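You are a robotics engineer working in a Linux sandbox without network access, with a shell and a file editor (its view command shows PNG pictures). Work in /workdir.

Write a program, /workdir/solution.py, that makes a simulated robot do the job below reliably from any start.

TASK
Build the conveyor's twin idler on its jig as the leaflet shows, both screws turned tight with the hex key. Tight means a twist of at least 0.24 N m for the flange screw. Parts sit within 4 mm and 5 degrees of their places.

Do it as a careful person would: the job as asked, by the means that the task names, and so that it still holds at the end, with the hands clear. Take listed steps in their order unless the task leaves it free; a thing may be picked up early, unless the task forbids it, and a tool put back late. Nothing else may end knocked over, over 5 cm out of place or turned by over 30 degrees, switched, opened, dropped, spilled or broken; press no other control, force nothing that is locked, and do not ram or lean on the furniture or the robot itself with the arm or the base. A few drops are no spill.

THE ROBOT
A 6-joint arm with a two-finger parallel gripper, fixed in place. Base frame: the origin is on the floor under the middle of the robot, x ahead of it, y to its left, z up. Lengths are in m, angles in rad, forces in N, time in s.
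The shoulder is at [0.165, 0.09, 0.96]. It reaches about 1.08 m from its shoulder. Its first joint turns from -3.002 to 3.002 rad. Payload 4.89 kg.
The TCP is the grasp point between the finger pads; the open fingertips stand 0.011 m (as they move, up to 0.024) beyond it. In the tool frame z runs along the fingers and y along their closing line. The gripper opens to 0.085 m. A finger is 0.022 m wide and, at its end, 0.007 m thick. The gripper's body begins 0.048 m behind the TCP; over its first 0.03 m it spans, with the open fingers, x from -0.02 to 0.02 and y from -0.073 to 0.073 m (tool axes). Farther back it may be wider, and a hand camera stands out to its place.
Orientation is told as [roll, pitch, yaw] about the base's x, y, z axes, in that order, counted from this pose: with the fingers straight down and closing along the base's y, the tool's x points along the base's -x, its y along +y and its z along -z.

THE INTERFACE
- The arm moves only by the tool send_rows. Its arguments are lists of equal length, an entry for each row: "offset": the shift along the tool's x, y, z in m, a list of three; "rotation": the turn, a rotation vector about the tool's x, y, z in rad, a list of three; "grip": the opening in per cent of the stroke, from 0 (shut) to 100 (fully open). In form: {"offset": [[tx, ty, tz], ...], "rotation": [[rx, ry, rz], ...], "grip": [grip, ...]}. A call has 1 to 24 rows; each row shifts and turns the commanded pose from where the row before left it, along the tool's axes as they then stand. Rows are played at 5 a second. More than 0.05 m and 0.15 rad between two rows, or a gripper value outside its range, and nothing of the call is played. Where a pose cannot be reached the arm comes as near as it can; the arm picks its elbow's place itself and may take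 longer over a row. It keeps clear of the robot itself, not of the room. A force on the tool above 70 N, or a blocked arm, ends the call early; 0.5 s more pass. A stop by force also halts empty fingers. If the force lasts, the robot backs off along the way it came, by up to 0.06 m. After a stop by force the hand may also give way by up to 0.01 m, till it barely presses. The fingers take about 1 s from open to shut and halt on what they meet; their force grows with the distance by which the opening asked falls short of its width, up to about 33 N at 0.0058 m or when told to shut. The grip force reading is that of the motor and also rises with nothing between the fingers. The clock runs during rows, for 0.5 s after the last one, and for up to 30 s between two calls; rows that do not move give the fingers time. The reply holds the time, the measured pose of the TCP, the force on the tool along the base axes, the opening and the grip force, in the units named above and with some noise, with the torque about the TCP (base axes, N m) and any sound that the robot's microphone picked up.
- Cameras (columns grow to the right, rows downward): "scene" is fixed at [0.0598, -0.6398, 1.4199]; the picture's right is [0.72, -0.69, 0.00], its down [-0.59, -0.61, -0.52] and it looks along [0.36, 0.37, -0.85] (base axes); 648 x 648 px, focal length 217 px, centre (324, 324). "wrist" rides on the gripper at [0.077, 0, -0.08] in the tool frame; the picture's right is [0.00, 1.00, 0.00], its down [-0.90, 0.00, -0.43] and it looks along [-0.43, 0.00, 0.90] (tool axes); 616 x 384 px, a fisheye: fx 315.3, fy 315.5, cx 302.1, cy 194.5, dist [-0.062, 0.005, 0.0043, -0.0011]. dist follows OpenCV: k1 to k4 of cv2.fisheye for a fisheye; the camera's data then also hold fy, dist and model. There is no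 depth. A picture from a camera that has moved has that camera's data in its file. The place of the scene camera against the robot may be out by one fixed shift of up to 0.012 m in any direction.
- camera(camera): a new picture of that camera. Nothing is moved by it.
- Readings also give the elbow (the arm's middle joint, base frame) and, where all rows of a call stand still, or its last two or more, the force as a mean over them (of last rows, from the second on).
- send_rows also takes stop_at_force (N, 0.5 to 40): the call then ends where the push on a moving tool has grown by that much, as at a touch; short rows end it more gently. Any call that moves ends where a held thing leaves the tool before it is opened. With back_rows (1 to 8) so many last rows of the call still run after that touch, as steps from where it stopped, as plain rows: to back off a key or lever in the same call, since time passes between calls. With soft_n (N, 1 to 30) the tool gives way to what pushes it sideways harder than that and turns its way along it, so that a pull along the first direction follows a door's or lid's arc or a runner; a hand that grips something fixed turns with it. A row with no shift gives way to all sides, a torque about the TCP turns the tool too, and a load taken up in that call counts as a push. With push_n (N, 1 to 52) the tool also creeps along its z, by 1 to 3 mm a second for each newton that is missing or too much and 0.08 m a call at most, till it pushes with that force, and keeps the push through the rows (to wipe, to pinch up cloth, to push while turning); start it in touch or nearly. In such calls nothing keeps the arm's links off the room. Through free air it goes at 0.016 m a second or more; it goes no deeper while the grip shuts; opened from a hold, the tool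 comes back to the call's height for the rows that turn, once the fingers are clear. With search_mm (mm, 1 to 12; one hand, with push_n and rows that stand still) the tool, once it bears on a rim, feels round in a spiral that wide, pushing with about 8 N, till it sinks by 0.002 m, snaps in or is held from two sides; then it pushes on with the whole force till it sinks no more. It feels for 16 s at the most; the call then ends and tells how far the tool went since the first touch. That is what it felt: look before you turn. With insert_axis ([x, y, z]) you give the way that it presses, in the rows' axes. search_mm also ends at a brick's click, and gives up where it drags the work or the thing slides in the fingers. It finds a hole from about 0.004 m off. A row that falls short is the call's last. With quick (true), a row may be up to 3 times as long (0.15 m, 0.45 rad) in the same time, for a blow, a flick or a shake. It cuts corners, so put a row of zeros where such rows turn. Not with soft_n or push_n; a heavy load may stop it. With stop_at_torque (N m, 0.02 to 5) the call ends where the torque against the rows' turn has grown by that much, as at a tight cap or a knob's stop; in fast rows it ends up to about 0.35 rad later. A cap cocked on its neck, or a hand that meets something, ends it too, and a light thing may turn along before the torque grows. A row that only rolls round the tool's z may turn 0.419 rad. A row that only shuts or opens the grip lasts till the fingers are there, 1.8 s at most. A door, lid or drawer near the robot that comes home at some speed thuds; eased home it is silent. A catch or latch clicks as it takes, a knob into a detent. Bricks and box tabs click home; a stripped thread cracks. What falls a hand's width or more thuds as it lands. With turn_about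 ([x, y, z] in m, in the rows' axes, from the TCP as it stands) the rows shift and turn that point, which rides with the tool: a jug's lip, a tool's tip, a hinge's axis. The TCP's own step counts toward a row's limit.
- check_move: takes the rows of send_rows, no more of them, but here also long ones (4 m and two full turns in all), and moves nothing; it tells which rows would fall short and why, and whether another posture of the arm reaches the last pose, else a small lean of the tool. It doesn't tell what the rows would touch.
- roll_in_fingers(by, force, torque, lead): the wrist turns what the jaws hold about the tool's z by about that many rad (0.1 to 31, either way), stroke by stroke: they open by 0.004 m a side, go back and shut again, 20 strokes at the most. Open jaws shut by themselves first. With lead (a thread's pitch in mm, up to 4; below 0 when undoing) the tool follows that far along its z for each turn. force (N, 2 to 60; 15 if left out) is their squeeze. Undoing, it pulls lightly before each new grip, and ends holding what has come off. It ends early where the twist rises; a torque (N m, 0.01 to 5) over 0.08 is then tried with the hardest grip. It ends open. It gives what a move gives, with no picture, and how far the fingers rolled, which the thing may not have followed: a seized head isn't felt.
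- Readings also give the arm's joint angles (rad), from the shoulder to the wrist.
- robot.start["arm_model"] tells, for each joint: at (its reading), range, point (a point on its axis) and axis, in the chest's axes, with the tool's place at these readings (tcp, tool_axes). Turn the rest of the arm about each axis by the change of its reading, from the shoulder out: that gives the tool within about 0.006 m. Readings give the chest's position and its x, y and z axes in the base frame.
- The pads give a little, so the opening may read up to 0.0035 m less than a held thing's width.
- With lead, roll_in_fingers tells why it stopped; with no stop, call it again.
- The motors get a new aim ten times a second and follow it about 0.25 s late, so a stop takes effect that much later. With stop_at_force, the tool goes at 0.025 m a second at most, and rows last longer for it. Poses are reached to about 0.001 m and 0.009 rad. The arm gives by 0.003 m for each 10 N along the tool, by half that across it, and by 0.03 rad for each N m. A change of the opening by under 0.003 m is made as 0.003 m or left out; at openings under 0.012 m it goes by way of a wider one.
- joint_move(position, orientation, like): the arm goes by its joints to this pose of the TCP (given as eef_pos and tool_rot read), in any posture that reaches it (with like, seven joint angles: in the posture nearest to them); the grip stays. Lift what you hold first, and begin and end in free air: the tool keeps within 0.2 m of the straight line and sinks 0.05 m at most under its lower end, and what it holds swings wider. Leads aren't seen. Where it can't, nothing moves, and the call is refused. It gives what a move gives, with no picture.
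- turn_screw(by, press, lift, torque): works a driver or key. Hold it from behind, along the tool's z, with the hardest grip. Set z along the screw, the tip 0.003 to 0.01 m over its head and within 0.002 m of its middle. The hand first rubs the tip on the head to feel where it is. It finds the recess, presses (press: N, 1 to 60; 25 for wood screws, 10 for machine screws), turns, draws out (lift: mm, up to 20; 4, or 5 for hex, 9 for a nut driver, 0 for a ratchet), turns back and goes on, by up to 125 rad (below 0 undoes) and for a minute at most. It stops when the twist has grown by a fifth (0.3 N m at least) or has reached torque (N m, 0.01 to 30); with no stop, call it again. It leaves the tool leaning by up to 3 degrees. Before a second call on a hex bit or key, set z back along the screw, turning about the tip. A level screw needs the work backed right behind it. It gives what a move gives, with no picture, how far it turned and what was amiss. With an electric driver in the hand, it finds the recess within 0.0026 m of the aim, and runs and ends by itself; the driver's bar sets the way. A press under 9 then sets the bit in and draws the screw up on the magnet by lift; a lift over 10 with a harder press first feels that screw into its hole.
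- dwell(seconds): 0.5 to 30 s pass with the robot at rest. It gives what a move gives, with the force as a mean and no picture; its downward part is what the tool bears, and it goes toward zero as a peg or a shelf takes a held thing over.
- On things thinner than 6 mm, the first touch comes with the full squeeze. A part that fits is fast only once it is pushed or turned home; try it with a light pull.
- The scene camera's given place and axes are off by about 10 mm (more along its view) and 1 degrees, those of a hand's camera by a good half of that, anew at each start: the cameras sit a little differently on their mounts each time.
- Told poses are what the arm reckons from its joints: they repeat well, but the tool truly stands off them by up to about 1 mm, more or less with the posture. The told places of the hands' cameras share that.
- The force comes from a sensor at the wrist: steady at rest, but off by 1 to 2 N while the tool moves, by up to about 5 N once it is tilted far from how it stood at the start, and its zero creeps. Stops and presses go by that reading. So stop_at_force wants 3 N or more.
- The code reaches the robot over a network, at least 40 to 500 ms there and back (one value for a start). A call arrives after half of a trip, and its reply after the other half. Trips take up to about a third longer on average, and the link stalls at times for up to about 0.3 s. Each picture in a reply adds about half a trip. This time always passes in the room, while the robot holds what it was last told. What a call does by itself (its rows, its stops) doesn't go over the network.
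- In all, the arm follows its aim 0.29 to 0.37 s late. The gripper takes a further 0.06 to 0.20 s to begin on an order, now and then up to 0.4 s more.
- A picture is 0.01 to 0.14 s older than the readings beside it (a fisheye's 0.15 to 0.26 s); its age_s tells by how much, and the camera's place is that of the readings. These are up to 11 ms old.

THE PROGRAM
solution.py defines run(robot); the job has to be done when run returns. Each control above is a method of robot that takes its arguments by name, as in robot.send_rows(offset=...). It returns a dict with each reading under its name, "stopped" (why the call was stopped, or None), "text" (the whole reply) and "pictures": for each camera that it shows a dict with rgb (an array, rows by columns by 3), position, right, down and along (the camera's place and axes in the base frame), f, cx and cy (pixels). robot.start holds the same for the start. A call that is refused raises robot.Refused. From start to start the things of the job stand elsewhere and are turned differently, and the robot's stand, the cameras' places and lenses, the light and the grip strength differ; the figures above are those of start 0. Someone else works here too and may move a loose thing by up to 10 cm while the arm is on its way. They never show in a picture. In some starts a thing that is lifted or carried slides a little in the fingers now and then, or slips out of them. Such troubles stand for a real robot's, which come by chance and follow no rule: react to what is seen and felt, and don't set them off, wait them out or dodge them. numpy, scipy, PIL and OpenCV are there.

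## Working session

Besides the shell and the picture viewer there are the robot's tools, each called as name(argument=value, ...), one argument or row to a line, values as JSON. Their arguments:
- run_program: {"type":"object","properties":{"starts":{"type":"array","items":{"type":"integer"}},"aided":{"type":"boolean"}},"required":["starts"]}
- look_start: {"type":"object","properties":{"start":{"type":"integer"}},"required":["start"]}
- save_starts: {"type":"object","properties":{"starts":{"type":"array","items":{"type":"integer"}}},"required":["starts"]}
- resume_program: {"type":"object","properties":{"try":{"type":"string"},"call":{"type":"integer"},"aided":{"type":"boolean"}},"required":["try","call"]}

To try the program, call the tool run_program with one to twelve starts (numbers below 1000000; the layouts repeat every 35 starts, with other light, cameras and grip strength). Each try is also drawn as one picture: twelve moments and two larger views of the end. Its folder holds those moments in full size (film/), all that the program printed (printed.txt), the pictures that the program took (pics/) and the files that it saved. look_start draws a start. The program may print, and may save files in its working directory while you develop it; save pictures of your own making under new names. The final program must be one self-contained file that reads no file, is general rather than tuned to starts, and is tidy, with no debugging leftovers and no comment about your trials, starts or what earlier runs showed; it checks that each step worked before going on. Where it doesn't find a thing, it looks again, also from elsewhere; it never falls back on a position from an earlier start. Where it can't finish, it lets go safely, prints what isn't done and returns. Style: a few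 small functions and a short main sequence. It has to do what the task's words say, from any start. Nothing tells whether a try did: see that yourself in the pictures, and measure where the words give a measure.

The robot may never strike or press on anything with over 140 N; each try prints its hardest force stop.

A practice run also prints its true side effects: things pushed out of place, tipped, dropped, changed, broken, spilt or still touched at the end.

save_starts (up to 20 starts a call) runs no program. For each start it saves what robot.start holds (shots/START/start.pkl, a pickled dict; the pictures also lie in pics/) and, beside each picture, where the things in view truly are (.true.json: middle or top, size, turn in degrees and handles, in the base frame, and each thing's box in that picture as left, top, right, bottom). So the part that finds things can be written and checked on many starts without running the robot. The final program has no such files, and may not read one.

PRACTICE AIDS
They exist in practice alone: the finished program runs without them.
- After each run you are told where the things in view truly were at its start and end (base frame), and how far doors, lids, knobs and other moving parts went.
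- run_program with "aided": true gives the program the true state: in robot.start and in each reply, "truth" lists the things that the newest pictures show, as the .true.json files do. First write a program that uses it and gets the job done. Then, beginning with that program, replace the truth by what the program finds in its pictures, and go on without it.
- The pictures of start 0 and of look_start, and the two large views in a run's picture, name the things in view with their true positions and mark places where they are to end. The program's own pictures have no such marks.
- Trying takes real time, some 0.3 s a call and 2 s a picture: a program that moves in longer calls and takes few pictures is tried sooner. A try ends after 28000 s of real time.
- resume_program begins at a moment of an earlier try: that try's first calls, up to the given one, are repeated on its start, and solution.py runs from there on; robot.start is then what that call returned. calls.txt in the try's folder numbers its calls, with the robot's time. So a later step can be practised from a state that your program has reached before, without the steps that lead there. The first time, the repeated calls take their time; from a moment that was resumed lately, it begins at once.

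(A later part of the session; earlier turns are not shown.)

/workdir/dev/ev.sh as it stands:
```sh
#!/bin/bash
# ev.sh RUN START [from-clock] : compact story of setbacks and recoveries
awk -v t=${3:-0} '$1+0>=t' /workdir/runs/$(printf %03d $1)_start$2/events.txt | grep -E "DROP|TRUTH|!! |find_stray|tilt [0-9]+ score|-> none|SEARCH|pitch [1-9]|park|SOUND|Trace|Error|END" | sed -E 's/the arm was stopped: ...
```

```bash
cd /workdir && cat src/c_bench.py src/a_geom.py
```

```text
# ------------------------------------------------------------------------------- the bench and its parts

SHAFTS = (-0.036, 0.036)
SEAT, SHAFT_TOP = 0.018, 0.115
SCREW_TOPS = np.array([[-0.14, 0.12, 0.044], [-0.18, 0.12, 0.044]])  # screws, key and pin stand in holders
KEY_TOP = np.array([-0.23, 0.12, 0.109])
PIN_TOP = np.array([0.115, 0.135, 0.108])
PLATES = [slab((-0.2595, -0.1105), (0.096, 0.144), (0, 0.006)),
          slab((-0.299, -0.101), (-0.0665, 0.0665), (0, 0.006)),
          slab((0.0995, 0.2805), (-0.1005, 0.1005), (0, 0.006)),
          slab((-0.0755, 0.0755), (-0.046, 0.046), (0, 0.006)),
          slab((-0.0555, 0.0555), (-0.02, 0.02), (0.006, SEAT))]
FIXTURES = [slab((-2, 2), (-2, 2), (-1, 0)), *PLATES,
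            slab((-0.246, -0.124), (0.108, 0.132), (0, 0.036)),
            cylinder(0.014, (0, 0.025), *PIN_TOP[:2]),
            cylinder(0.005, (0, 0.013), -0.277, -0.034),
            *[cylinder(0.005, (0, 0.013), x, y) for x in (0.13, 0.19, 0.25) for y in (-0.07, 0, 0.07)],
            *[slab((x, x + 0.006), (-0.055, 0.055), (0, 0.014)) for x in (-0.211, -0.171)],
            *[cylinder(0.007, (0, SHAFT_TOP), x) for x in SHAFTS]]
BENCH_EDGES = Edges("tone", *[silhouette(rectangle(plate.corners), *plate.corners[:, 2], -1) for plate in PLATES])
CARD = pose(turn=(-1.103, 0, 0))  # the slope of the leaflet's face


@dataclass(eq=False)
class Kind:
    """A kind of thing, with its frame in the middle of its top face. It is best held by the first of its solids."""
    name: str
    shape: list
    edges: Edges = None  # how it shows when it lies flat; the kit, which stands in holders, has none
    colour: str = None  # the layer of a view in which it stands out; pale things have none
    rest: float = 0.0  # its tilt when it is laid on the bench
    gaps: tuple = (0.0007, 0.0025, 0.0045, 0.007)  # how far the fingertips may end above the bottom of what they hold

    def __post_init__(self):
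        self.height = -self.shape[0].corners[0, 2]
        self.depth = -min(solid.corners[0, 2] for solid in self.shape)
        self.contour = Contour(self.shape, pale=not self.colour, glossy=self.depth > 0.05)
        self.points = np.vstack([box_points(solid.corners, 0.01) + solid.rounding * way
                                 for solid in self.shape for way in (RING if solid.rounding else RING[:1])])


@dataclass(eq=False)
class Part:
    kind: Kind
    frame: np.ndarray
    score: float = 1.0

    @property
    def solids(self):
        return [solid._replace(frame=self.frame) for solid in self.kind.shape]

    @property
    def middle(self):
        return self.frame[:3, 3] - self.frame[:3, 2] * self.kind.height / 2


def block_edges():
    lobes = np.vstack([circle(0.0208, x) for x in SHAFTS])
    lobes = lobes[(abs(lobes[:, 0]) > 0.036) | (abs(lobes[:, 1]) > 0.013)]
    waist = rectangle(box((-0.016, 0.016), (-0.0112, 0.0112), (0, 0)), 5)
    races = [edges(circle(0.0164, x), 0, -1, -1) for x in SHAFTS]
    return Edges("blue", silhouette(np.vstack([lobes, waist[waist[:, 2] == 0]]), -0.0125, -0.0005, 1), *races)


def white_ring_edges(bore, rim, far_step, *more):
    return Edges("tone", edges(circle(bore), 0, -1, 0), edges(circle(bore), -0.0015, 0, -1),
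                 edges(circle(rim), -0.001, 1, far_step), *more)


BLOCK = Kind("bearing block",
             [slab(SHAFTS, (-0.011, 0.011), (-0.014, 0)), *[cylinder(0.021, (-0.014, 0), x) for x in SHAFTS]],
             block_edges(), "blue")
PULLEY = Kind("pulley", [cylinder(0.0175, (-0.013, 0))],
              white_ring_edges(0.0081, 0.0166, 0.5, edges(circle(0.0166), -0.011, 0.4, 0)))
LONG = Kind("long spacer", [cylinder(0.012, (-0.02, 0))], white_ring_edges(0.0075, 0.0119, 1))
SHORT = Kind("short spacer", [cylinder(0.012, (-0.009, 0))],
             Edges("tone", silhouette(circle(0.0121), -0.008, -0.0005, -1), edges(circle(0.007), -0.0075, 0, 0.7)), "dark")
SCREW = Kind("flange screw",
             [cylinder(0.006, (-0.006, 0)), cylinder(0.0105, (-0.008, -0.006)), cylinder(0.004, (-0.02, -0.008))],
             colour="dark", rest=1.08, gaps=(-0.003, 0.0007))
KEY = Kind("hex key", [slab((-0.035, 0.035), (-0.008, 0.008), (-0.016, 0)), cylinder(0.0055, (-0.026, -0.016)),
                       cylinder(0.003, (-0.105, -0.026))],
           colour="orange", rest=1.57, gaps=(-0.014, -0.005, 0.0007))
PIN = Kind("guard pin", [cylinder(0.009, (-0.016, 0)), cylinder(0.004, (-0.108, -0.016))],
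           colour="yellow", rest=1.52, gaps=(-0.003, 0.0007))
KEY_AT_HOME = Part(KEY, pose(KEY_TOP, np.pi / 2 * UP))
HOLDERS = [*[Part(SCREW, pose(top)) for top in SCREW_TOPS], KEY_AT_HOME, Part(PIN, pose(PIN_TOP))]
LAYERS = (BLOCK, PULLEY, SHORT, PULLEY, LONG, PULLEY, BLOCK)  # what the leaflet puts on the shafts, in its order
STACK = [Part(kind, pose((x, 0, SEAT + rise))) for kind, rise in zip(LAYERS, np.cumsum([kind.height for kind in LAYERS]))
         for x in ((0,) if kind is BLOCK else SHAFTS)]
SEATED, LEAD = 0.123, 0.00125  # the top of a seated screw, and the pitch of its six turns of thread
TIGHT = 0.36  # the twist, in N m, to which the screws are pulled: half as much again as the job asks
SEEN, CLOSE, STRAY = 0.42, 0.25, 0.35  # the matches that count as seeing a part: in the survey, in one look, fallen


def patches(view, layer):
    """The rays to the largest patches of a colour, each as long as it takes to sink by 1 m."""
    mask = cv2.morphologyEx((np.nan_to_num(view.layers[layer]) > 0.4).astype(np.uint8), cv2.MORPH_OPEN, np.ones((3, 3)))
    _, _, sizes, middles = cv2.connectedComponentsWithStats(mask)
    rays = [view.rays(middles[i])[0] for i in 1 + np.argsort(-sizes[1:, cv2.CC_STAT_AREA])[:4]]
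    return [ray / -ray[2] for ray in rays if ray[2] < -0.2]


def sight_bench(view):
    """The bench's pose, roughly, from the pin's yellow knob and the key's orange handle; None if it is not in view."""
    fits = []
    for knob, handle in product(patches(view, "yellow"), patches(view, "orange")):
        depth = length(PIN_TOP - KEY_TOP) / length(knob - handle)
        if 0.15 < depth < 0.8:
            turn = swing(PIN_TOP - KEY_TOP, knob - handle)[2] * UP
            guess = pose(view.frame[:3, 3] + depth * knob, turn) @ pose(0.005 * UP - PIN_TOP)
            fits.append(fit(BENCH_EDGES, [view], guess, [0.005, 0.005, 0.005, 0, 0, 0.02], 0.004))
    frame, score = max(fits, key=lambda found: found[1], default=(None, 0))
    return frame if score > 0.25 else None


def best_views(views, point, count=6):
    worths = [view.worth(point) * np.isfinite(view.sample("tone", point + 0.02 * RING[None])).mean() ** 3 for view in views]
    return [views[i] for i in np.argsort(worths)[::-1][:count] if worths[i] > 0.15 * max(worths)]


def blended(views, layer, height, spacing=0.0015):
    """The bench from straight above, for what lies at this height."""
    grid = level_grid(height, spacing)
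    values = np.array([view.sample(layer, grid) for view in views])
    weights = np.array([view.worth(grid) ** 2 for view in views]) * np.isfinite(values)
    return grid, ((np.nan_to_num(values) * weights).sum(0) / (weights.sum(0) + 1e-9)).astype(np.float32)


def peaks(response, least):
    rows, columns = np.nonzero((response > least) & (response >= cv2.dilate(response, np.ones((11, 11)))))
    return sorted(zip(rows, columns), key=lambda at: -response[at])


def ring_guesses(views):
    """Where something round is darker than all that is about it: a bore, or a black spacer."""
    for kinds, heights, inner, outer, count in (((PULLEY, LONG), (0.014, 0.02, 0.026, 0.033), 3, 6.7, 40),
                                                ((SHORT,), (0.006, 0.012, 0.02), 6, 11, 12)):
        grids, responses = [], []
        for height in heights:
            grid, tone = blended(views, "tone", height)
            tone = np.log(cv2.GaussianBlur(tone, (0, 0), 0.8) + 0.1)
            steps = [np.roll(tone, np.rint(outer * way).astype(int), (0, 1))
                     - np.roll(tone, np.rint(inner * way).astype(int), (0, 1)) for way in circle(1, count=12)[:, :2]]
            grids.append(grid)
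            responses.append(np.sort(steps, 0)[:6].mean(0))
        level = np.argmax(responses, 0)
        for at in peaks(np.max(responses, 0), 0.06)[:count]:
            yield from ((kind, pose(grids[level[at]][at])) for kind in kinds)


def block_guesses(views):
    grid, blue = blended(views, "blue", 0.016)
    x, y = np.meshgrid(*[np.arange(-44, 45) * 0.0015] * 2)
    angles, responses = np.linspace(0, np.pi, 24, endpoint=False), []
    for angle in angles:
        along, across = abs(x * np.cos(angle) + y * np.sin(angle)), abs(y * np.cos(angle) - x * np.sin(angle))
        off_axis = np.hypot(along - SHAFTS[1], across)
        outside = np.minimum(off_axis - 0.021, np.maximum(along - SHAFTS[1], across - 0.011))
        body = (outside < 0) & (off_axis > 0.015)
        rest = (outside < 0.008) & ~body
        responses.append(cv2.filter2D(blue, -1, body / body.sum() - rest / rest.sum()))
    for at in peaks(np.max(responses, 0), 0.15)[:10]:
        yield BLOCK, pose(grid[at], angles[np.argmax([response[at] for response in responses])] * UP)


def locate(kind, views, guess):
    """The part of this kind that matches best near the guess. It is taken to lie flat unless it clearly leans."""
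    views, spin = best_views(views, guess[:3, 3]), 0.08 * (kind is BLOCK)
    leaning, score = fit(kind.edges, views, guess, [0.002, 0.002, 0.004, 0.15, 0.15, spin], 0.0025)
    if score < SEEN:
        return Part(kind, leaning, score)
    level = pose(leaning[:3, 3], swing(leaning[:3, 2], UP)) @ pose(turn=turn_of(leaning))
    level, level_score = fit(kind.edges, views, level, [0.001, 0.001, 0.002, 0, 0, spin / 4], 0.0013)
    return Part(kind, level, level_score) if level_score > score - 0.02 else Part(kind, leaning, score)


def find_leaflet(views):
    """The leaflet as a list of solids: its face and all that is behind it."""
    outline = rectangle(box((-0.21, 0.21), (-0.2, 0), (0, 0)))
    model = Edges("tone", edges(outline[outline[:, 3] >= 0], 0, 1, 1))
    feet = [pose((x, -0.19, 0)) for x in np.arange(-0.12, 0.13, 0.03)]
    fits = [fit(model, views, foot @ CARD, [0.015, 0.02, 0, 0, 0, 0.12], 0.008, foot) for foot in feet]
    face, score = max(fits, key=lambda found: found[1])
    return [Solid(face, box((-0.214, 0.214), (-0.305, 0.03), (-0.14, 0.008)))] if score > SEEN else []


def find_parts(views, wanted, known):
    """The best matches for the wanted kinds of part that lie in no known solid and not in each other."""
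    def is_free(point, radius):
        return are_clear(point, radius, known + [solid for part in parts for solid in part.solids])

    parts, wanted = [], list(wanted)
    for guesses in (block_guesses, ring_guesses):
        found = [locate(kind, views, guess) for kind, guess in guesses(views)
                 if kind in wanted and is_free(guess[:3, 3], -0.008)]
        for part in sorted(found, key=lambda part: -part.score):
            if part.kind in wanted and part.score > SEEN and is_free(part.middle, 0.002):
                parts.append(part)
                wanted.remove(part.kind)
    return parts


def patch_guesses(views, kind, known):
    """Where the views agree on a patch of the kind's colour that lies in no known solid."""
    grids, responses, blur = [], [], 3 + 100 * np.ptp(kind.shape[0].corners[:, 0])
    for height in (0.01, 0.025, 0.046, 0.08, 0.124):
        grid, layer = blended(views, kind.colour or "tone", height)
        grids.append(grid)
        responses.append(cv2.GaussianBlur(layer, (0, 0), blur) - cv2.GaussianBlur(layer, (0, 0), 3 * blur))
    level = np.argmax(responses, 0)
    points = [grids[level[at]][at] for at in peaks(np.max(responses, 0), 0.04)]
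    return [point for point in points if abs(point[1] + 0.03) < 0.23 and are_clear(point, 0.002, known)][:12]


def gap_under(part, known):
    """How far the part would have to sink to rest on a known solid, up to 0.02 either way."""
    points = apply(part.frame, part.kind.points)
    near = [solid for solid in known if distance(solid, points).min() < 0.02]
    return next((gap for gap in np.arange(-0.02, 0.02, 0.001) if not are_clear(points - gap * UP, 0, near)), 0.02)


def locate_stray(kind, views, point, known):
    """The best match near the point for a thing of this kind that rests on a known solid, whichever way it lies."""
    views = best_views(views, point, 4)
    turns = [pose(turn=yaw * UP) @ pose(turn=tilt * RING[0]) for yaw in np.arange(16) * np.pi / 8
             for tilt in {0, kind.rest or np.pi / 2, *(2.15, np.pi) * (kind is SCREW)}
             if yaw == 0 or 0 < tilt < np.pi or not kind.shape[0].rounding]
    parts = [Part(kind, pose(point) @ turn @ pose(kind.height / 2 * UP)) for turn in turns]
    for count, reach, rounds in ((len(parts), 0.004, 4), (6, 0.002, 14)):
        spread = reach * np.array([1, 1, 1, 30, 30, 30])
        parts = [Part(kind, *fit(kind.contour, views, part.frame, spread, 0.0025, rounds=rounds)) for part in parts[:count]]
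        for part in parts:
            part.score -= 20 * max(0, abs(gap_under(part, known)) - reach)
        parts.sort(key=lambda part: -part.score)
    return parts[0]
"""Builds the conveyor's twin idler on its jig, guided by the hand camera and the wrist force.

Poses are 4 x 4 matrices. Lengths are in m. Places are told in the bench frame: its origin is on the
bench top midway between the jig's shafts, x runs through the shafts, y towards the robot, z up.
"""
from collections import Counter, namedtuple
from contextlib import suppress
from dataclasses import dataclass
from functools import cache
from itertools import product

import cv2
import numpy as np
from scipy.optimize import least_squares
from scipy.spatial.transform import Rotation

# ---------------------------------------------------------------------------------------- geometry

UP = np.array([0.0, 0.0, 1.0])
FINGERS_DOWN = np.diag([-1.0, 1.0, -1.0, 1.0])
RING = np.array([[np.cos(angle), np.sin(angle), 0] for angle in np.arange(12) * np.pi / 6])
RANDOM = np.random.default_rng(0)


def pose(shift=(0, 0, 0), turn=(0, 0, 0)):
    """The pose, or stack of poses, with this shift and rotation vector."""
    shift, turn = np.broadcast_arrays(np.array(shift, float), np.array(turn, float))
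    result = np.tile(np.eye(4), shift.shape[:-1] + (1, 1))
    result[..., :3, :3] = Rotation.from_rotvec(turn.copy()).as_matrix()
    result[..., :3, 3] = shift
    return result


def apply(frame, points):
    return points @ np.swapaxes(frame[..., :3, :3], -1, -2) + frame[..., None, :3, 3]


def inverse(frame):
    return np.linalg.inv(frame)


def length(vectors):
    return np.linalg.norm(vectors, axis=-1)


def unit(vectors):
    return vectors / (length(vectors)[..., None] + 1e-12)


def wrap(angle):
    return (angle + np.pi) % (2 * np.pi) - np.pi


def turn_of(frame):
    return Rotation.from_matrix(frame[..., :3, :3]).as_rotvec()


def tilt_of(frame):
    """The angle between the frame's z axis and the vertical line."""
    return np.arccos(min(1.0, abs(frame[2, 2])))


def swing(start, end):
    """The shortest rotation vector that takes one direction to another."""
    axis = np.cross(start, end)
    return unit(axis) * np.arctan2(length(axis), np.dot(start, end))


def upright(position, yaw):
    """The tool pose, or stack of poses, with the fingers straight down."""
    return pose(position, np.multiply.outer(yaw, UP)) @ FINGERS_DOWN


def raised(frame, by):
    return pose(np.multiply.outer(by, UP)) @ frame


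def box(x, y, z):
    """A box from its spans, as its low and its high corner."""
    return np.array([x, y, z], float).T


def box_points(corners, spacing):
    """Points over the faces of a box."""
    counts = np.ceil((corners[1] - corners[0]) / spacing).astype(int) + 1
    axes = [np.linspace(low, high, count) for low, high, count in zip(*corners, counts)]
    points = np.stack(np.meshgrid(*axes), -1).reshape(-1, 3)
    return points[np.isclose(points[:, None], corners).any((1, 2))]


def tip_reach(width):
    """How far the fingertips stand beyond the TCP at this opening."""
    return np.interp(width, [0.012, 0.025, 0.038, 0.051, 0.068, 0.085], [0.024, 0.0237, 0.0226, 0.0205, 0.0165, 0.011])


def finger_boxes(width):
    """Both fingers and their links at this opening, in the tool frame."""
    inner, tip = width / 2, tip_reach(width)
    spans = [(0.011, (inner, inner + 0.008), (tip - 0.008, tip)),
             (0.011, (inner, inner + 0.011), (tip - 0.022, tip - 0.008)),
             (0.011, (inner, inner + 0.015), (tip - 0.038, tip - 0.022)),
             (0.019, (inner, inner + 0.032), (-0.03, tip - 0.038)),
             (0.019, (inner, inner / 2 + 0.053), (-0.048, -0.03)),
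             (0.020, (0.0, 0.073), (-0.1, -0.048))]
    return [box((-x, x), sorted(side * np.array(y)), z) for x, y, z in spans for side in (1, -1)]


Solid = namedtuple("Solid", "frame corners rounding", defaults=[0.0])  # a box, widened by `rounding` in x and y


def slab(x, y, z):
    return Solid(np.eye(4), box(x, y, z))


def cylinder(radius, z, x=0.0, y=0.0):
    return Solid(np.eye(4), box((x, x), (y, y), z), radius)


def distance(solid, points):
    """How far the points are outside the solid; below zero inside it."""
    local = (points - solid.frame[:3, 3]) @ solid.frame[:3, :3]
    x, y, z = np.moveaxis(np.maximum(solid.corners[0] - local, local - solid.corners[1]), -1, 0)
    across = np.hypot(np.maximum(x, 0), np.maximum(y, 0)) + np.minimum(np.maximum(x, y), 0)
    return np.maximum(across - solid.rounding, z)


def are_clear(points, radii, solids):
    """Whether balls with these middles and radii all keep out of the solids."""
    points = np.reshape(points, (-1, 3))
    middle = points.mean(0)
    extent = (length(points - middle) + radii).max()
    return all(distance(solid, middle) > extent or (distance(solid, points) > radii).all() for solid in solids)
```

```bash
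cd /workdir && cat src/b_see.py; cat dev/tail.py dev/drops.py
```

```text
# ------------------------------------------------------------------------------------------ seeing

class Camera:
    """The hand camera: its lens, and its mount in the tool frame."""

    def __init__(self, picture, tool):
        self.focal = np.array([picture["f"], picture["fy"]])
        self.centre = np.array([picture["cx"], picture["cy"]])
        self.dist = np.array(picture["dist"], float)
        told = np.eye(4)
        told[:3] = np.transpose([picture[name] for name in ("right", "down", "along", "position")])
        self.mount = inverse(tool) @ told

    def pixels(self, points):
        radius = np.hypot(points[..., 0], points[..., 1]) + 1e-9
        angle = np.minimum(np.arctan2(radius, points[..., 2]), 1.5)
        bent = angle * np.polyval(np.r_[self.dist[::-1], 1].astype(points.dtype), angle * angle)
        return (points[..., :2] * (bent / radius)[..., None] * self.focal + self.centre).astype(np.float32)

    def rays(self, pixels):
        plane = ((np.reshape(pixels, (-1, 1, 2)) - self.centre) / self.focal).astype(float)
        plane = cv2.fisheye.undistortPoints(plane, np.eye(3), self.dist)[:, 0]
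        return unit(np.c_[plane, np.ones(len(plane))])


class View:
    """A picture as layers of tone and colour; they are NaN where the fingers or the lens rim hide the room."""

    def __init__(self, camera, rgb, tool, width):
        self.camera, self.tool = camera, tool
        rows, columns = np.indices(rgb.shape[:2])
        hidden = (np.hypot(columns - camera.centre[0], rows - camera.centre[1]) > camera.focal[0]).astype(np.uint8)
        for corners in finger_boxes(width):
            outline = camera.pixels(apply(inverse(camera.mount), box_points(corners, 0.005)))
            cv2.fillConvexPoly(hidden, cv2.convexHull(outline.astype(np.int32)), 1)
        red, green, blue = np.where(hidden > 0, np.nan, np.moveaxis(rgb, 2, 0)).astype(np.float32)
        grey = (red + green + blue) / 3
        self.layers = {"tone": grey / np.nanpercentile(grey, 70),
                       "blue": (blue - red) / (grey + 30),
                       "yellow": np.maximum(np.minimum(red, green) - blue - abs(red - green), 0) / (grey + 30),
                       "orange": np.maximum(red - green, 0) / (grey + 30) * (green > blue + 10),
                       "dark": -np.log(np.minimum(np.minimum(red, green), blue) + 10) / 2}

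    @property
    def frame(self):
        return self.tool @ self.camera.mount

    def pixels(self, points):
        return self.camera.pixels(apply(inverse(self.frame).astype(np.float32), points.astype(np.float32)))

    def rays(self, pixels):
        return self.camera.rays(pixels) @ self.frame[:3, :3].T

    def sample(self, layer, points):
        """The layer's values at a two-dimensional array of points."""
        return cv2.remap(self.layers[layer], self.pixels(points), None, cv2.INTER_LINEAR, borderValue=np.nan)

    def worth(self, points):
        """How well the view shows level faces at these points: near and from above is best."""
        sight = self.frame[:3, 3] - points
        return (sight[..., 2] / length(sight)) ** 2 * (0.3 / length(sight)) ** 2


def level_grid(height, spacing):
    """Points over the working area of the bench, at one height."""
    x, y = np.meshgrid(np.arange(-0.5, 0.38, spacing), np.arange(-0.33, 0.23, spacing))
    return np.stack([x, y, np.full_like(x, height)], -1)


def meet(origins, directions, groups, weights):
    """The point where each group of rays meets, and by how much each ray misses it, as an angle."""
    across = np.eye(3) - directions[:, :, None] * directions[:, None]
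    matrix, vector = np.zeros((groups.max() + 1, 3, 3)), np.zeros((groups.max() + 1, 3, 1))
    np.add.at(matrix, groups, across * weights[:, None, None])
    np.add.at(vector, groups, across @ origins[:, :, None] * weights[:, None, None])
    points = np.linalg.solve(matrix + 1e-12 * np.eye(3), vector)[..., 0]
    return points, (across @ unit(points[groups] - origins)[:, :, None])[..., 0]


def track_corners(views):
    """Corners on the bench as (view, pixel) lists, each followed through several views."""
    spacing = 0.0008
    grid = level_grid(0.008, spacing)
    maps, masks, tracks = [], [], []
    for view in views:
        tone = view.sample("tone", grid)
        masks.append(cv2.erode((np.isfinite(tone) & (view.worth(grid) > 0.25)).astype(np.uint8), np.ones((21, 21))))
        tone = np.log(np.nan_to_num(tone, nan=1) + 0.15)
        maps.append(np.clip(128 + 130 * (tone - cv2.GaussianBlur(tone, (0, 0), 9)), 0, 255).astype(np.uint8))
    for i in range(len(views)):
        corners = cv2.goodFeaturesToTrack(maps[i], 60, 0.03, 12, mask=masks[i] * (grid[..., 1] > -0.16), blockSize=7)
        if corners is None:
            continue
        found = [[] for _ in corners]
        for j, view in enumerate(views):
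            there, ok, change = cv2.calcOpticalFlowPyrLK(maps[i], maps[j], corners, None, winSize=(17, 17), maxLevel=2)
            back = cv2.calcOpticalFlowPyrLK(maps[j], maps[i], there, None, winSize=(17, 17), maxLevel=2)[0]
            clear = cv2.remap(masks[j], there, None, cv2.INTER_NEAREST)
            pixels = view.pixels(grid[0, 0] + spacing * np.c_[there[:, 0], np.zeros(len(there))])
            for k in np.flatnonzero((ok > 0) & (clear > 0) & (change < 14) & (length(back - corners) < 0.5)):
                found[k].append((j, pixels[k]))
        tracks += [track for track in found if len(track) >= 3]
    return tracks


def calibrate(camera, views):
    """Corrects the camera's mount so that the views agree on the corners that they share."""
    tracks = track_corners(views)
    if len(tracks) < 30:
        return False
    groups = np.array([k for k, track in enumerate(tracks) for _ in track])
    tools = np.array([views[j].tool for track in tracks for j, _ in track])
    rays = camera.rays([pixel for track in tracks for _, pixel in track])

    def misses(change, weights):
        frames = tools @ (camera.mount @ pose(change[:3], change[3:]))
        return meet(frames[:, :3, 3], (frames[:, :3, :3] @ rays[:, :, None])[..., 0], groups, weights)[1]

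    change, weights = np.zeros(6), np.ones(len(groups))
    for tolerance in np.geomspace(0.01, 0.0012, 8):
        weights = 1 / (1 + (length(misses(change, weights)) / tolerance) ** 2)
        change = least_squares(lambda c: (misses(c, weights) * np.sqrt(weights)[:, None]).ravel(), change,
                               x_scale=0.005, gtol=1e-14, max_nfev=3).x
    camera.mount = camera.mount @ pose(change[:3], change[3:])
    return np.median(length(misses(np.zeros(6), weights))) < 0.003


def circle(radius, x=0.0, y=0.0, count=24):
    """An outline: rows of a point's x and y and of its outward normal."""
    angles = np.linspace(0, 2 * np.pi, count, endpoint=False)
    normals = np.c_[np.cos(angles), np.sin(angles)]
    return np.c_[radius * normals + [x, y], normals]


def rectangle(corners, count=16):
    middle, half = corners[:, :2].mean(0), (corners[1, :2] - corners[0, :2]) / 2
    along = np.linspace(-0.9, 0.9, count)[:, None]
    return np.vstack([np.c_[middle + half * (normal + along * normal[::-1]), np.tile(normal, (count, 1))]
                      for normal in np.array([[1, 0], [0, 1], [-1, 0], [0, -1]])])


def edges(outline, z, near, far):
    """An outline at height z, with the step in the picture that is expected inwards across it.

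    The step is given for the side that faces the camera and for the side that faces away.
    """
    zero = np.zeros(len(outline))
    return np.c_[outline[:, :2], zero + z, outline[:, 2:], zero, zero + near, zero + far]


def silhouette(outline, bottom, top, step):
    return np.vstack([edges(outline, bottom, step, 0), edges(outline, top, 0, step)])


class Edges:
    """The model of a thing that lies more or less flat: level outlines in one layer of the views."""

    def __init__(self, layer, *rows):
        self.layer, self.rows, self.glossy = layer, np.vstack(rows), False

    def seen_from(self, eye):
        """The points of the edges, their normals, and the steps that are expected across them."""
        points, normals, (near, far) = self.rows[:, :3], self.rows[:, 3:6], self.rows[:, 6:].T
        return points, normals, far + (near - far) * np.clip(0.5 + 4 * (unit(eye - points) * normals).sum(1), 0, 1)


def rim_of(solid, eye):
    """Points all round the solid's outer edge as it is seen from the eye, and their normals."""
    sight = unit(solid.corners.mean(0) - eye)
    ways = circle(1, count=36)[:, :2] @ pose(turn=swing(UP, sight))[:3, :2].T
    corners = np.where(ways > 0, *solid.corners[::-1]) + solid.rounding * unit(ways * (1 - UP))
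    sides = corners - np.roll(corners, 1, 0)
    normals = np.cross(sides, sight)
    ends = np.cumsum(length(normals))
    along = np.arange(0.001, ends[-1], 0.002)
    side = np.searchsorted(ends, along)
    return corners[side] - sides[side] * ((ends[side] - along) / length(normals[side]))[:, None], unit(normals[side])


class Contour:
    """The model of a thing in any pose: its outer edge. A glossy thing may be darker or paler than the bench."""

    def __init__(self, shape, pale, glossy):
        self.layer, self.shape, self.step, self.glossy = "dark", shape, -1 if pale else 1, glossy

    def seen_from(self, eye):
        points, normals = np.hstack([rim_of(solid, eye) for solid in self.shape])
        beside = points + 0.001 * normals
        rays = beside[:, None] + unit(beside - eye)[:, None] * np.linspace(-0.1, 0.1, 101)[:, None]
        free = np.all([distance(solid, rays).min(1) > 0 for solid in self.shape], 0)
        return points[free], normals[free], np.full(free.sum(), self.step)


def match(model, views, frames, blur):
    """How well the views show the model's edges at each of these poses, from -1 to 1."""
    total, weight, mean = 0.0, 1e-9, frames.mean(0)
    for view in views:
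        points, normals, expected = model.seen_from((inverse(mean) @ view.frame)[:3, 3])
        inner, outer = (view.sample(model.layer, apply(frames, points + way * normals)) for way in (-blur, blur))
        step = abs(inner - outer) if model.glossy else inner - outer
        expected = expected * view.worth(apply(mean, points)) * (np.isfinite(step).mean(0) > 0.5)
        total += np.nan_to_num(step / (0.15 + abs(step))) @ expected
        weight += abs(expected).sum()
    return total / weight


def fit(model, views, frame, spread, blur=0.002, axes=None, rounds=14):
    """The pose near `frame` at which the model matches best, and that match.

    `spread` tells how far to search along and round the axes of the frame, or of the pose `axes`.
    """
    axes = frame if axes is None else axes
    rest, mean, covariance = inverse(axes) @ frame, np.zeros(6), np.diag(np.square(spread))
    for blur in np.geomspace(blur, 0.0009, 14)[:rounds]:
        steps = RANDOM.multivariate_normal(mean, covariance, 100)
        scores = match(model, views, axes @ pose(steps[:, :3], steps[:, 3:]) @ rest, blur)
        best = steps[np.argsort(-scores)[:14]]
        covariance = 0.25 * covariance + 0.75 * (best - mean).T @ (best - mean) / len(best)
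        mean = best.mean(0)
    frame = axes @ pose(mean[:3], mean[3:]) @ rest
    return frame, match(model, views, frame[None], max(blur, 0.0013))[0]


# ---- development logging (not part of the final program)
import pickle as _pickle, traceback as _tb
_LOG = []; _EV = open("events.txt", "w"); _S = {"cell": None, "pics": 0, "depth": 0, "truth": None}
def _ev(*a):
    c = _S["cell"]; print(f"{c.arm.reply['clock'] if c else 0:7.1f} #{len([1 for x in _LOG if x[0]=='call'])}", " " * _S["depth"], *a, file=_EV, flush=True)
class _Robot:
    def __init__(s, r): s._r = r; s.start = r.start
    def __getattr__(s, n):
        f = getattr(s._r, n)
        if n == 'Refused': return f
        def g(**k):
            r = f(**k)
            if n == "camera": _S["pics"] += 1; _S["truth"] = r.get("truth")
            keep = {q: r.get(q) for q in ("clock", "eef_pos", "tool_rot", "wrist_force", "mean force", "torque", "width", "stopped", "sound")}
            if n not in ("send_rows", "camera", "dwell"): keep["text"] = r["text"]
            c = _S["cell"]
            if c and c.held and r.get("truth") and r.get("eef_pos") is not None:
                nm = {"pulley": "belt pulley", "hex key": "t-handle hex key"}.get(c.held.kind.name, c.held.kind.name)
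                T = pose(r["eef_pos"], Rotation.from_euler("xyz", r["tool_rot"]).as_rotvec()) @ FINGERS_DOWN
                ts = [(apply(inverse(T), np.array([t["centre"]]))[0], t) for t in r["truth"] if t["name"] == nm]
                if ts:
                    p, t = min(ts, key=lambda x: length(x[0])); keep["inhand"] = (nm, p, t["tilt"], t["yaw"], T)
                    e = p - (c.held.frame[:3, 3] - c.held.frame[:3, 2] * c.held.kind.depth / 2); k0 = _S.get("slide")
                    if k0 is None or k0[0] is not c.held or length(e - k0[1]) > 0.0016 or abs(t["tilt"] - k0[2]) > 2:
                        _ev("   TRUE in hand err", _mm(e), "tilt", t["tilt"], f"(thought {np.degrees(tilt_of(inverse(c.arm.bench) @ T @ c.held.frame)):.0f})", "z", round(1000 * (r["eef_pos"][2] - 0.72))); _S["slide"] = (c.held, e, t["tilt"])
            _LOG.append(("call", n, {q: v for q, v in k.items() if q not in ("offset", "rotation", "grip")}, keep))
            if r.get("sound"): _ev("SOUND", r["sound"])
            if n in ("roll_in_fingers", "turn_screw") or "search_mm" in k: _ev(n, (r["stopped"] or "")[:90] if n == "send_rows" else [l for l in r["text"].split("\n") if not l.startswith(("chest", "elbow", "joint", "clock", "eef", "tool", "wrist", "mean", "torque", "grip"))])
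            return r
        return g
np.set_printoptions(suppress=True)
def _mm(v): return np.round(1000 * np.asarray(v), 1)
def _state():
    a = _S["cell"].arm
    return f"tcp{_mm(a.tool[:3, 3])} F{a.reply['wrist_force']} w{1000 * a.reply['width']:.1f}"
def _wrap(name, before=None, after=None):
    f = globals().get(name)
    if f is None: return
    def g(*a, **k):
        _ev(name, before(*a, **k) if before else ""); _S["depth"] += 1
        try: r = f(*a, **k)
        except Exception as e:
            _ev("!!", repr(e), _state()); raise
        finally: _S["depth"] -= 1
        if after: _ev(" ->", after(r, *a))
        return r
    globals()[name] = g
_fit = fit
def fit(model, views, frame, spread, blur=0.002, axes=None, rounds=14):
    r = _fit(model, views, frame, spread, blur, axes, rounds)
    c = _S["cell"]
    if len(views) == 1 and model is not BENCH_EDGES and axes is not None and rounds == 14:
        kind = [k.name for k in globals().values() if isinstance(k, Kind) and model in (k.edges, k.contour)]
        _LOG.append(("fit", dict(kind=kind[0] if kind else "", held=bool(c.held), pic=_S["pics"], tool=views[0].tool, width=c.arm.reply["width"], guess=frame, frame=r[0], score=r[1], truth=_S["truth"], bench=c.arm.bench, mount=c.arm.camera.mount, contour=isinstance(model, Contour))))
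        d = inverse(views[0].tool) @ r[0]; g = inverse(views[0].tool) @ frame
        _ev(f"fit pic{_S['pics']} score {r[1]:.2f} shift{_mm((d - g)[:3, 3])} tilt {np.degrees(tilt_of(g)):.0f}>{np.degrees(tilt_of(d)):.0f}")
    return r
def _g(r, *a):
    H = inverse(r.tool) @ r.part.frame
    return f"{r.part.kind.name} at {_mm(r.part.middle)} tilt {np.degrees(np.arccos(r.part.frame[2, 2].clip(-1, 1))):.0f} pitch {np.degrees(np.arccos(-H[2, 2].clip(-1, 1))):.0f} slack {1000 * (r.opening - r.width):.0f} w {1000 * r.width:.0f}"
_wrap("reach_for", None, _g); _wrap("pick"); _wrap("park"); _wrap("survey"); _wrap("tighten", None, lambda *a: _state()); _wrap("run_down"); _wrap("free_hand")
_wrap("insert", lambda c, aim, *a: f"{c.held.kind.name} {_mm(aim.frame[:3, 3])}", None)
_wrap("let_go", lambda c: (f"{c.held.kind.name} at {_mm((c.arm.tool @ c.held.frame)[:3, 3])} " if c.held else "") + _state())
_wrap("examine", None, lambda r, c, k: "none" if r is None else f"{_mm(r.middle)} tilt {np.degrees(np.arccos(r.frame[2, 2].clip(-1, 1))):.0f} score {r.score:.2f}")
_wrap("feel_top", None, lambda r, c, aim: f"top of {aim.kind.name} {r and _mm(r)}")
_wrap("find_stray", lambda c, k: k.name, lambda r, c, k: "none" if r is None else f"{_mm(r.middle)} tilt {np.degrees(np.arccos(r.frame[2, 2].clip(-1, 1))):.0f} score {r.score:.2f}")
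_wrap("take_stock", None, lambda r, c: " ".join(f"{p.kind.name[:3]}{_mm(p.middle).round().astype(int)}{p.score:.2f}" for p in c.loose))
_search, _roll, _look = Arm.search, Arm.roll, Arm.look
def _s(s): _ev("SEARCH from", _state()); _search(s); _ev("  to", _state())
def _r(s, angle, *a, **k):
    r = _roll(s, angle, *a, **k)
    _ev("stroke" if k else "roll", round(angle, 2), r, f"roll {s.posture(s.tool).roll:.2f}", s.reply["torque"], _state())
    return r
def _l(s):
    v = _look(s); c = _S["cell"]
    _LOG.append(("view", dict(tag=_S.get("tag", ""), pic=_S["pics"], tool=v.tool, width=s.reply["width"], truth=_S["truth"], bench=s.bench, mount=s.camera.mount, held=c.held and (c.held.kind.name, c.held.frame.copy()))))
    return v
Arm.search, Arm.roll, Arm.look = _s, _r, _l
_Cell = Cell
def Cell(arm):
    _S["cell"] = _Cell(arm); return _S["cell"]
_run = run
def run(robot):
    r = _Robot(robot)
    try: _run(r)
    except Exception: _ev(_tb.format_exc()); raise
    finally:
        _ev("END"); _LOG.append(("end", _S["cell"].arm.bench, _S["cell"].arm.camera.mount, robot.camera(camera="scene").get("truth"), robot.camera(camera="wrist").get("truth")))
        _pickle.dump(_LOG, open("log.pkl", "wb"))

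# ---- practice only: drop things on purpose to test the recoveries
_pick0 = pick; _DROPS = {SCREW: ["way", "lift", "", "way", "way"], KEY: ["any"], PIN: ["any"]}; _R = {}
def pick(cell, parts):
    part = _pick0(cell, parts); arm = cell.arm
    rng = _R.setdefault("rng", np.random.default_rng(int(abs(arm.bench[0, 3]) * 1e6)))
    mode = ""
    if part in HOLDERS and _DROPS[part.kind]: mode = _DROPS[part.kind].pop(0)
    elif part.kind.edges and rng.random() < 0.12: mode = "way"
    if mode == "any": mode = "way" if rng.random() < 0.4 else "lift"
    if mode:
        if mode == "lift": arm.move(raised(arm.tool, rng.uniform(0, 0.06)))
        else:
            T = arm.tool.copy(); T[:2, 3] *= rng.uniform(0.15, 0.9); T = hoisted(T, 0.14 + part.kind.depth)
            if cell.route(T): cell.travel(T)
        _ev("DROP", part.kind.name, mode, _state()); arm.grip(arm.reply["width"] + 0.02); arm.rest(1); arm.move(raised(arm.tool, 0.05)); arm.grip(0)
        t = _S["truth"] = arm.robot._r.camera(camera="scene").get("truth") or []
        _ev("  TRUTH", [(_mm(apply(inverse(arm.bench), np.array([x["centre"]]))[0]).round().astype(int).tolist(), x["tilt"]) for x in t if part.kind.name.split()[-1] in x["name"] and not part.kind.edges])
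        check_hold(cell)
    return part
```

```bash
cd /workdir && for s in 15 16 17; do echo "=== $s"; dev/ev.sh 23 $s | tail -32; done
```

```text
=== 15
 1856.3 #1169 -> [-172.1 80.8 5.8] tilt 124 score 0.71
 1856.3 #1169 find_stray flange screw
 1915.9 #1190 -> [-44.6 36.3 20.8] tilt 3 score 0.60
 2126.8 #1263 -> flange screw at [-170.8 80.6 5.8] tilt 124 pitch 100 slack 7 w 8
 2133.2 #1266 !! ('the hand has no room to put the flange screw in') tcp[-158.5 79.4 67.7] w5.9
 2133.2 #1266 park 
 2172.9 #1291 -> [ -3.4 133.4 10.3] tilt 61 score 0.73
 2180.4 #1296 -> flange screw at [ -3.6 133.7 10.3] tilt 61 pitch 40 slack 15 w 12
 2219.8 #1320 DROP flange screw way tcp[-24.5 20.5 159.7] w11.1
 2226.2 #1324 TRUTH [([-378, 595, -571], 125)]
 2342.7 #1405 find_stray flange screw
 2393.6 #1425 -> none
 2453.0 #1461 !! ('what is needed next was not found in a place where the hand has room') tcp[ -67.9 -207.4 142.8] w85.3
 2572.6 #1543 find_stray flange screw
 2629.1 #1564 -> none
 2661.8 #1584 !! ('what is needed next was not found in a place where the hand has room') tcp[ 95. 128.4 130.8] w85.3
 2782.2 #1664 find_stray flange screw
 2826.4 #1681 -> none
 2892.2 #1721 !! ('what is needed next was not found in a place where the hand has room') tcp[ -88.5 -224.6 171.5] w85.3
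 3014.1 #1805 find_stray flange screw
 3071.2 #1827 -> none
 3105.0 #1848 !! ('what is needed next was not found in a place where the hand has room') tcp[ 95.9 128.5 130.2] w84.8
 3229.5 #1931 find_stray flange screw
 3276.2 #1950 -> none
 3343.2 #1991 !! ('what is needed next was not found in a place where the hand has room') tcp[ -66.1 -221.9 185.3] w84.8
 3465.5 #2075 find_stray flange screw
 3519.4 #2096 -> none
 3519.4 #2096 !! ('what is needed next was not found in a place where the hand has room') tcp[ -58.6 -229.7 179.7] w85.3
 3643.3 #2179 find_stray flange screw
 3691.9 #2199 -> none
 3750.9 #2235 !! ('what is needed next was not found in a place where the hand has room') tcp[ -67.5 -207.5 142.1] w85.3
 3757.6 #2238 END
=== 16
 1248.9 #870 -> [39. 91.8 2.9] tilt 178 score 0.68
 1410.1 #929 -> flange screw at [39.4 92.3 2.9] tilt 178 pitch 180 slack 12 w 12
 1414.2 #931 !! ('the fingers did not get hold of the flange screw') tcp[36.5 95.6 24.5] w20.8
 1518.1 #1015 find_stray flange screw
 1565.4 #1035 -> [39.4 92.4 2.7] tilt 173 score 0.68
 1576.1 #1041 -> flange screw at [40. 92.9 2.7] tilt 173 pitch 174 slack 15 w 12
 1580.3 #1043 !! ('the fingers did not get hold of the flange screw') tcp[41.6 86.5 24.8] w20.3
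 1683.7 #1126 find_stray flange screw
 1731.0 #1146 -> [41.2 93. 2.8] tilt 170 score 0.68
 1743.5 #1153 -> flange screw at [42.1 93.8 2.8] tilt 170 pitch 151 slack 15 w 21
 1747.9 #1155 !! ('the fingers did not get hold of the flange screw') tcp[42.1 95.1 32.4] w6.4
 1853.1 #1240 find_stray flange screw
 1899.5 #1260 -> [42.7 90.5 2.7] tilt 174 score 0.67
 1909.8 #1266 -> flange screw at [42.8 90.8 2.7] tilt 174 pitch 174 slack 15 w 12
 1913.7 #1268 !! ('the fingers did not get hold of the flange screw') tcp[43.9 86.4 25.5] w20.3
 2017.8 #1352 find_stray flange screw
 2066.5 #1373 -> [43.3 90.4 2.8] tilt 175 score 0.68
 2076.8 #1379 -> flange screw at [44. 90.3 2.8] tilt 175 pitch 174 slack 15 w 12
 2080.8 #1381 !! ('the fingers did not get hold of the flange screw') tcp[45.6 85.8 25. ] w20.3
 2184.9 #1466 find_stray flange screw
 2232.0 #1486 -> [44.6 91. 2.5] tilt 170 score 0.67
 2243.2 #1492 -> flange screw at [45.2 91.4 2.5] tilt 170 pitch 169 slack 15 w 21
 2247.4 #1494 !! ('the fingers did not get hold of the flange screw') tcp[45. 91.1 29.7] w16.0
 2353.2 #1579 find_stray flange screw
 2397.1 #1600 -> [44.9 90.6 2.8] tilt 177 score 0.68
 2408.3 #1606 -> flange screw at [45.7 90.8 2.8] tilt 177 pitch 174 slack 15 w 12
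 2412.3 #1608 !! ('the fingers did not get hold of the flange screw') tcp[45.8 87.5 25.4] w20.8
 2516.6 #1693 find_stray flange screw
 2563.1 #1713 -> [45.5 90.6 2.9] tilt 175 score 0.68
 2574.1 #1719 -> flange screw at [46. 91.1 2.9] tilt 175 pitch 174 slack 15 w 12
 2578.0 #1721 !! ('the fingers did not get hold of the flange screw') tcp[46. 86.9 25. ] w20.3
 2582.2 #1724 END
=== 17
 2189.9 #1175 -> flange screw at [-138.8 119.3 39.5] tilt 142 pitch 140 slack 7 w 12
 2193.3 #1176 !! ('the fingers did not get hold of the flange screw') tcp[-141.1 121.1 66.2] w20.8
 2325.4 #1262 find_stray flange screw
 2373.9 #1279 -> [-139.6 119.2 39.9] tilt 141 score 0.69
 2404.1 #1296 -> [-139.5 119.3 39.7] tilt 139 score 0.70
 2412.7 #1300 -> flange screw at [-139.1 119.3 39.7] tilt 139 pitch 140 slack 7 w 12
 2417.8 #1302 !! ('the fingers did not get hold of the flange screw') tcp[-143.7 122.2 61.7] w20.8
 2539.5 #1382 find_stray flange screw
 2589.5 #1399 -> [-139.4 119. 39.5] tilt 142 score 0.70
 2601.2 #1405 -> flange screw at [-139.1 119.2 39.5] tilt 142 pitch 140 slack 7 w 12
 2604.7 #1406 !! ('the fingers did not get hold of the flange screw') tcp[-142.2 122.5 64.9] w20.8
 2733.2 #1489 find_stray flange screw
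 2781.7 #1506 -> [-140.1 119.8 40.8] tilt 134 score 0.67
 2791.5 #1511 -> flange screw at [-140.1 120. 40.8] tilt 134 pitch 140 slack 7 w 12
 2796.2 #1513 !! ('the fingers did not get hold of the flange screw') tcp[-147.1 122.3 61.1] w18.0
 2922.6 #1596 find_stray flange screw
 2971.7 #1613 -> [-140.1 117.8 39.8] tilt 141 score 0.70
 2982.6 #1618 -> flange screw at [-139.7 117.8 39.8] tilt 141 pitch 140 slack 7 w 12
 2986.0 #1619 !! ('the fingers did not get hold of the flange screw') tcp[-142.3 121.7 66.7] w20.4
 3113.8 #1702 find_stray flange screw
 3156.8 #1718 -> [-139.7 119.2 39.4] tilt 143 score 0.69
 3166.9 #1723 -> flange screw at [-139.3 119.3 39.4] tilt 143 pitch 140 slack 7 w 12
 3170.3 #1724 !! ('the fingers did not get hold of the flange screw') tcp[-141.8 121. 66.2] w20.8
 3294.2 #1805 find_stray flange screw
 3344.3 #1822 -> [-139.8 118.9 39.2] tilt 141 score 0.70
 3355.0 #1827 -> flange screw at [-139.8 119.1 39.2] tilt 141 pitch 140 slack 7 w 12
 3358.5 #1828 !! ('the fingers did not get hold of the flange screw') tcp[-142.4 123. 65.6] w18.0
 3484.5 #1910 find_stray flange screw
 3526.8 #1926 -> [-138.3 119.6 41.1] tilt 131 score 0.67
 3536.2 #1931 -> flange screw at [-138.6 120. 41.1] tilt 131 pitch 140 slack 7 w 12
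 3539.5 #1932 !! ('the fingers did not get hold of the flange screw') tcp[-146.1 118.7 67.4] w20.4
 3544.5 #1935 END
```

```bash
cd /workdir && for s in 9 14 15 16 17 18; do echo "=== $s"; dev/ev.sh 23 $s | grep -A1 -E "DROP (flange|hex|guard)" | grep -v '^--' | paste - - | sed -E 's/ +/ /g; s/w[0-9.]+\s+[0-9.]+ #[0-9]+//' | cut -c1-170; done
```

```text
=== 9
=== 14
 794.5 #510 DROP flange screw way tcp[-42.4 35.3 160.1]  TRUTH [([-43, 36, 16], 0), ([-180, 120, 34], 0)]
 965.6 #618 DROP flange screw lift tcp[-180. 119.7 111.2]  TRUTH [([-43, 36, 16], 0), ([-180, 120, 34], 0)]
 1773.4 #1049 DROP flange screw way tcp[-83.3 71.4 160.7]  TRUTH [([-25, 83, 8], 58), ([-36, 0, 115], 0)]
 2088.3 #1269 DROP flange screw way tcp[-58. 49.1 159.9]  TRUTH [([-50, 55, 8], 58), ([-36, 0, 115], 0)]
 2506.3 #1462 DROP hex key lift tcp[-229.8 120.3 154.1]  TRUTH [([-227, 120, 57], 4)]
 2770.9 #1635 DROP guard pin way tcp[ 74.1 86.9 247.9]  TRUTH []
=== 15
 1462.3 #935 DROP flange screw way tcp[-43.3 37. 159.3]  TRUTH [([-44, 36, 15], 0), ([-180, 120, 33], 0)]
 1647.2 #1045 DROP flange screw lift tcp[-179.7 120. 141.5]  TRUTH [([-44, 36, 15], 0), ([-168, 86, 9], 126)]
 2219.8 #1320 DROP flange screw way tcp[-24.5 20.5 159.7]  TRUTH [([-378, 595, -571], 125)]
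=== 16
 931.5 #653 DROP flange screw way tcp[-24.9 21.4 160. ]  TRUTH [([40, 92, 9], 180), ([-180, 120, 33], 0)]
 1090.8 #762 DROP flange screw lift tcp[-179.7 119.7 152.5]  TRUTH [([40, 92, 9], 180), ([-181, 120, 33], 0)]
=== 17
 1588.0 #889 DROP flange screw way tcp[-36.6 31.6 159.8]  TRUTH [([-36, 32, 15], 0), ([-180, 120, 33], 0)]
 1819.4 #1019 DROP flange screw lift tcp[-139.9 120.5 120.9]  TRUTH [([-142, 122, 44], 141), ([-180, 120, 33], 0)]
=== 18
 902.6 #658 DROP flange screw way tcp[-112.9 97.2 159.8]  TRUTH [([-77, 106, 10], 180), ([-180, 119, 34], 0)]
 1061.8 #780 DROP flange screw lift tcp[-179.7 120.3 119.1]  TRUTH [([-77, 106, 10], 180), ([-180, 119, 34], 0)]
```

```bash
cd /workdir && dev/ev.sh 23 18 | tail -32 | head -24; echo; dev/ev.sh 23 9 | tail -22 | head -12
```

```text
 1174.5 #883 find_stray flange screw
 1215.5 #899 -> [-75.9 107.1 3.4] tilt 170 score 0.65
 1405.5 #958 -> flange screw at [-75.6 107.5 3.4] tilt 170 pitch 146 slack 15 w 21
 1409.5 #960 !! ('the fingers did not get hold of the flange screw') tcp[-75.2 110.6 34.9] w5.9
 1516.8 #1057 find_stray flange screw
 1562.2 #1074 -> [-75.6 105.1 3.4] tilt 168 score 0.65
 1571.6 #1079 -> flange screw at [-75.4 105.3 3.4] tilt 168 pitch 146 slack 15 w 21
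 1577.5 #1082 !! ('the hand has no room to put the flange screw in') tcp[-76.4 107.5 64.5] w20.9
 1577.5 #1082 park 
 1577.5 #1082 !! ('there is no room to set the flange screw down') tcp[-76.4 107.5 64.5] w20.9
 1581.7 #1083 !! ('the hand has no room to put the flange screw in') tcp[-76.4 107.5 64.4] w20.9
 1581.7 #1083 park 
 1581.7 #1083 !! ('there is no room to set the flange screw down') tcp[-76.4 107.5 64.4] w20.9
 1585.9 #1084 !! ('the hand has no room to put the flange screw in') tcp[-76.4 107.5 64.4] w20.9
 1585.9 #1084 park 
 1585.9 #1084 !! ('there is no room to set the flange screw down') tcp[-76.4 107.5 64.4] w20.9
 1590.0 #1085 !! ('the hand has no room to put the flange screw in') tcp[-76.4 107.5 64.4] w20.9
 1590.0 #1085 park 
 1590.0 #1085 !! ('there is no room to set the flange screw down') tcp[-76.4 107.5 64.4] w20.9
 1594.1 #1086 !! ('the hand has no room to put the flange screw in') tcp[-76.4 107.4 64.4] w20.9
 1594.1 #1086 park 
 1594.1 #1086 !! ('there is no room to set the flange screw down') tcp[-76.4 107.4 64.4] w20.9
 1598.3 #1087 !! ('the hand has no room to put the flange screw in') tcp[-76.4 107.5 64.4] w20.9
 1598.3 #1087 park 

 1239.5 #869 find_stray pulley
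 1283.8 #888 -> none
 1283.8 #888 !! ('what is needed next was not found in a place where the hand has room') tcp[ -24.1 -188. 132.7] w85.2
 1373.2 #960 find_stray pulley
 1373.2 #960 -> none
 1373.2 #960 !! ('what is needed next was not found in a place where the hand has room') tcp[ 250.2 -109. 210.1] w85.2
 1475.9 #1030 find_stray pulley
 1475.9 #1030 -> none
 1475.9 #1030 !! ('what is needed next was not found in a place where the hand has room') tcp[ 249.5 -109. 210.3] w85.2
 1581.1 #1100 find_stray pulley
 1624.0 #1119 -> none
 1651.8 #1138 !! ('what is needed next was not found in a place where the hand has room') tcp[ -30.1 -186.4 134. ] w85.2
```

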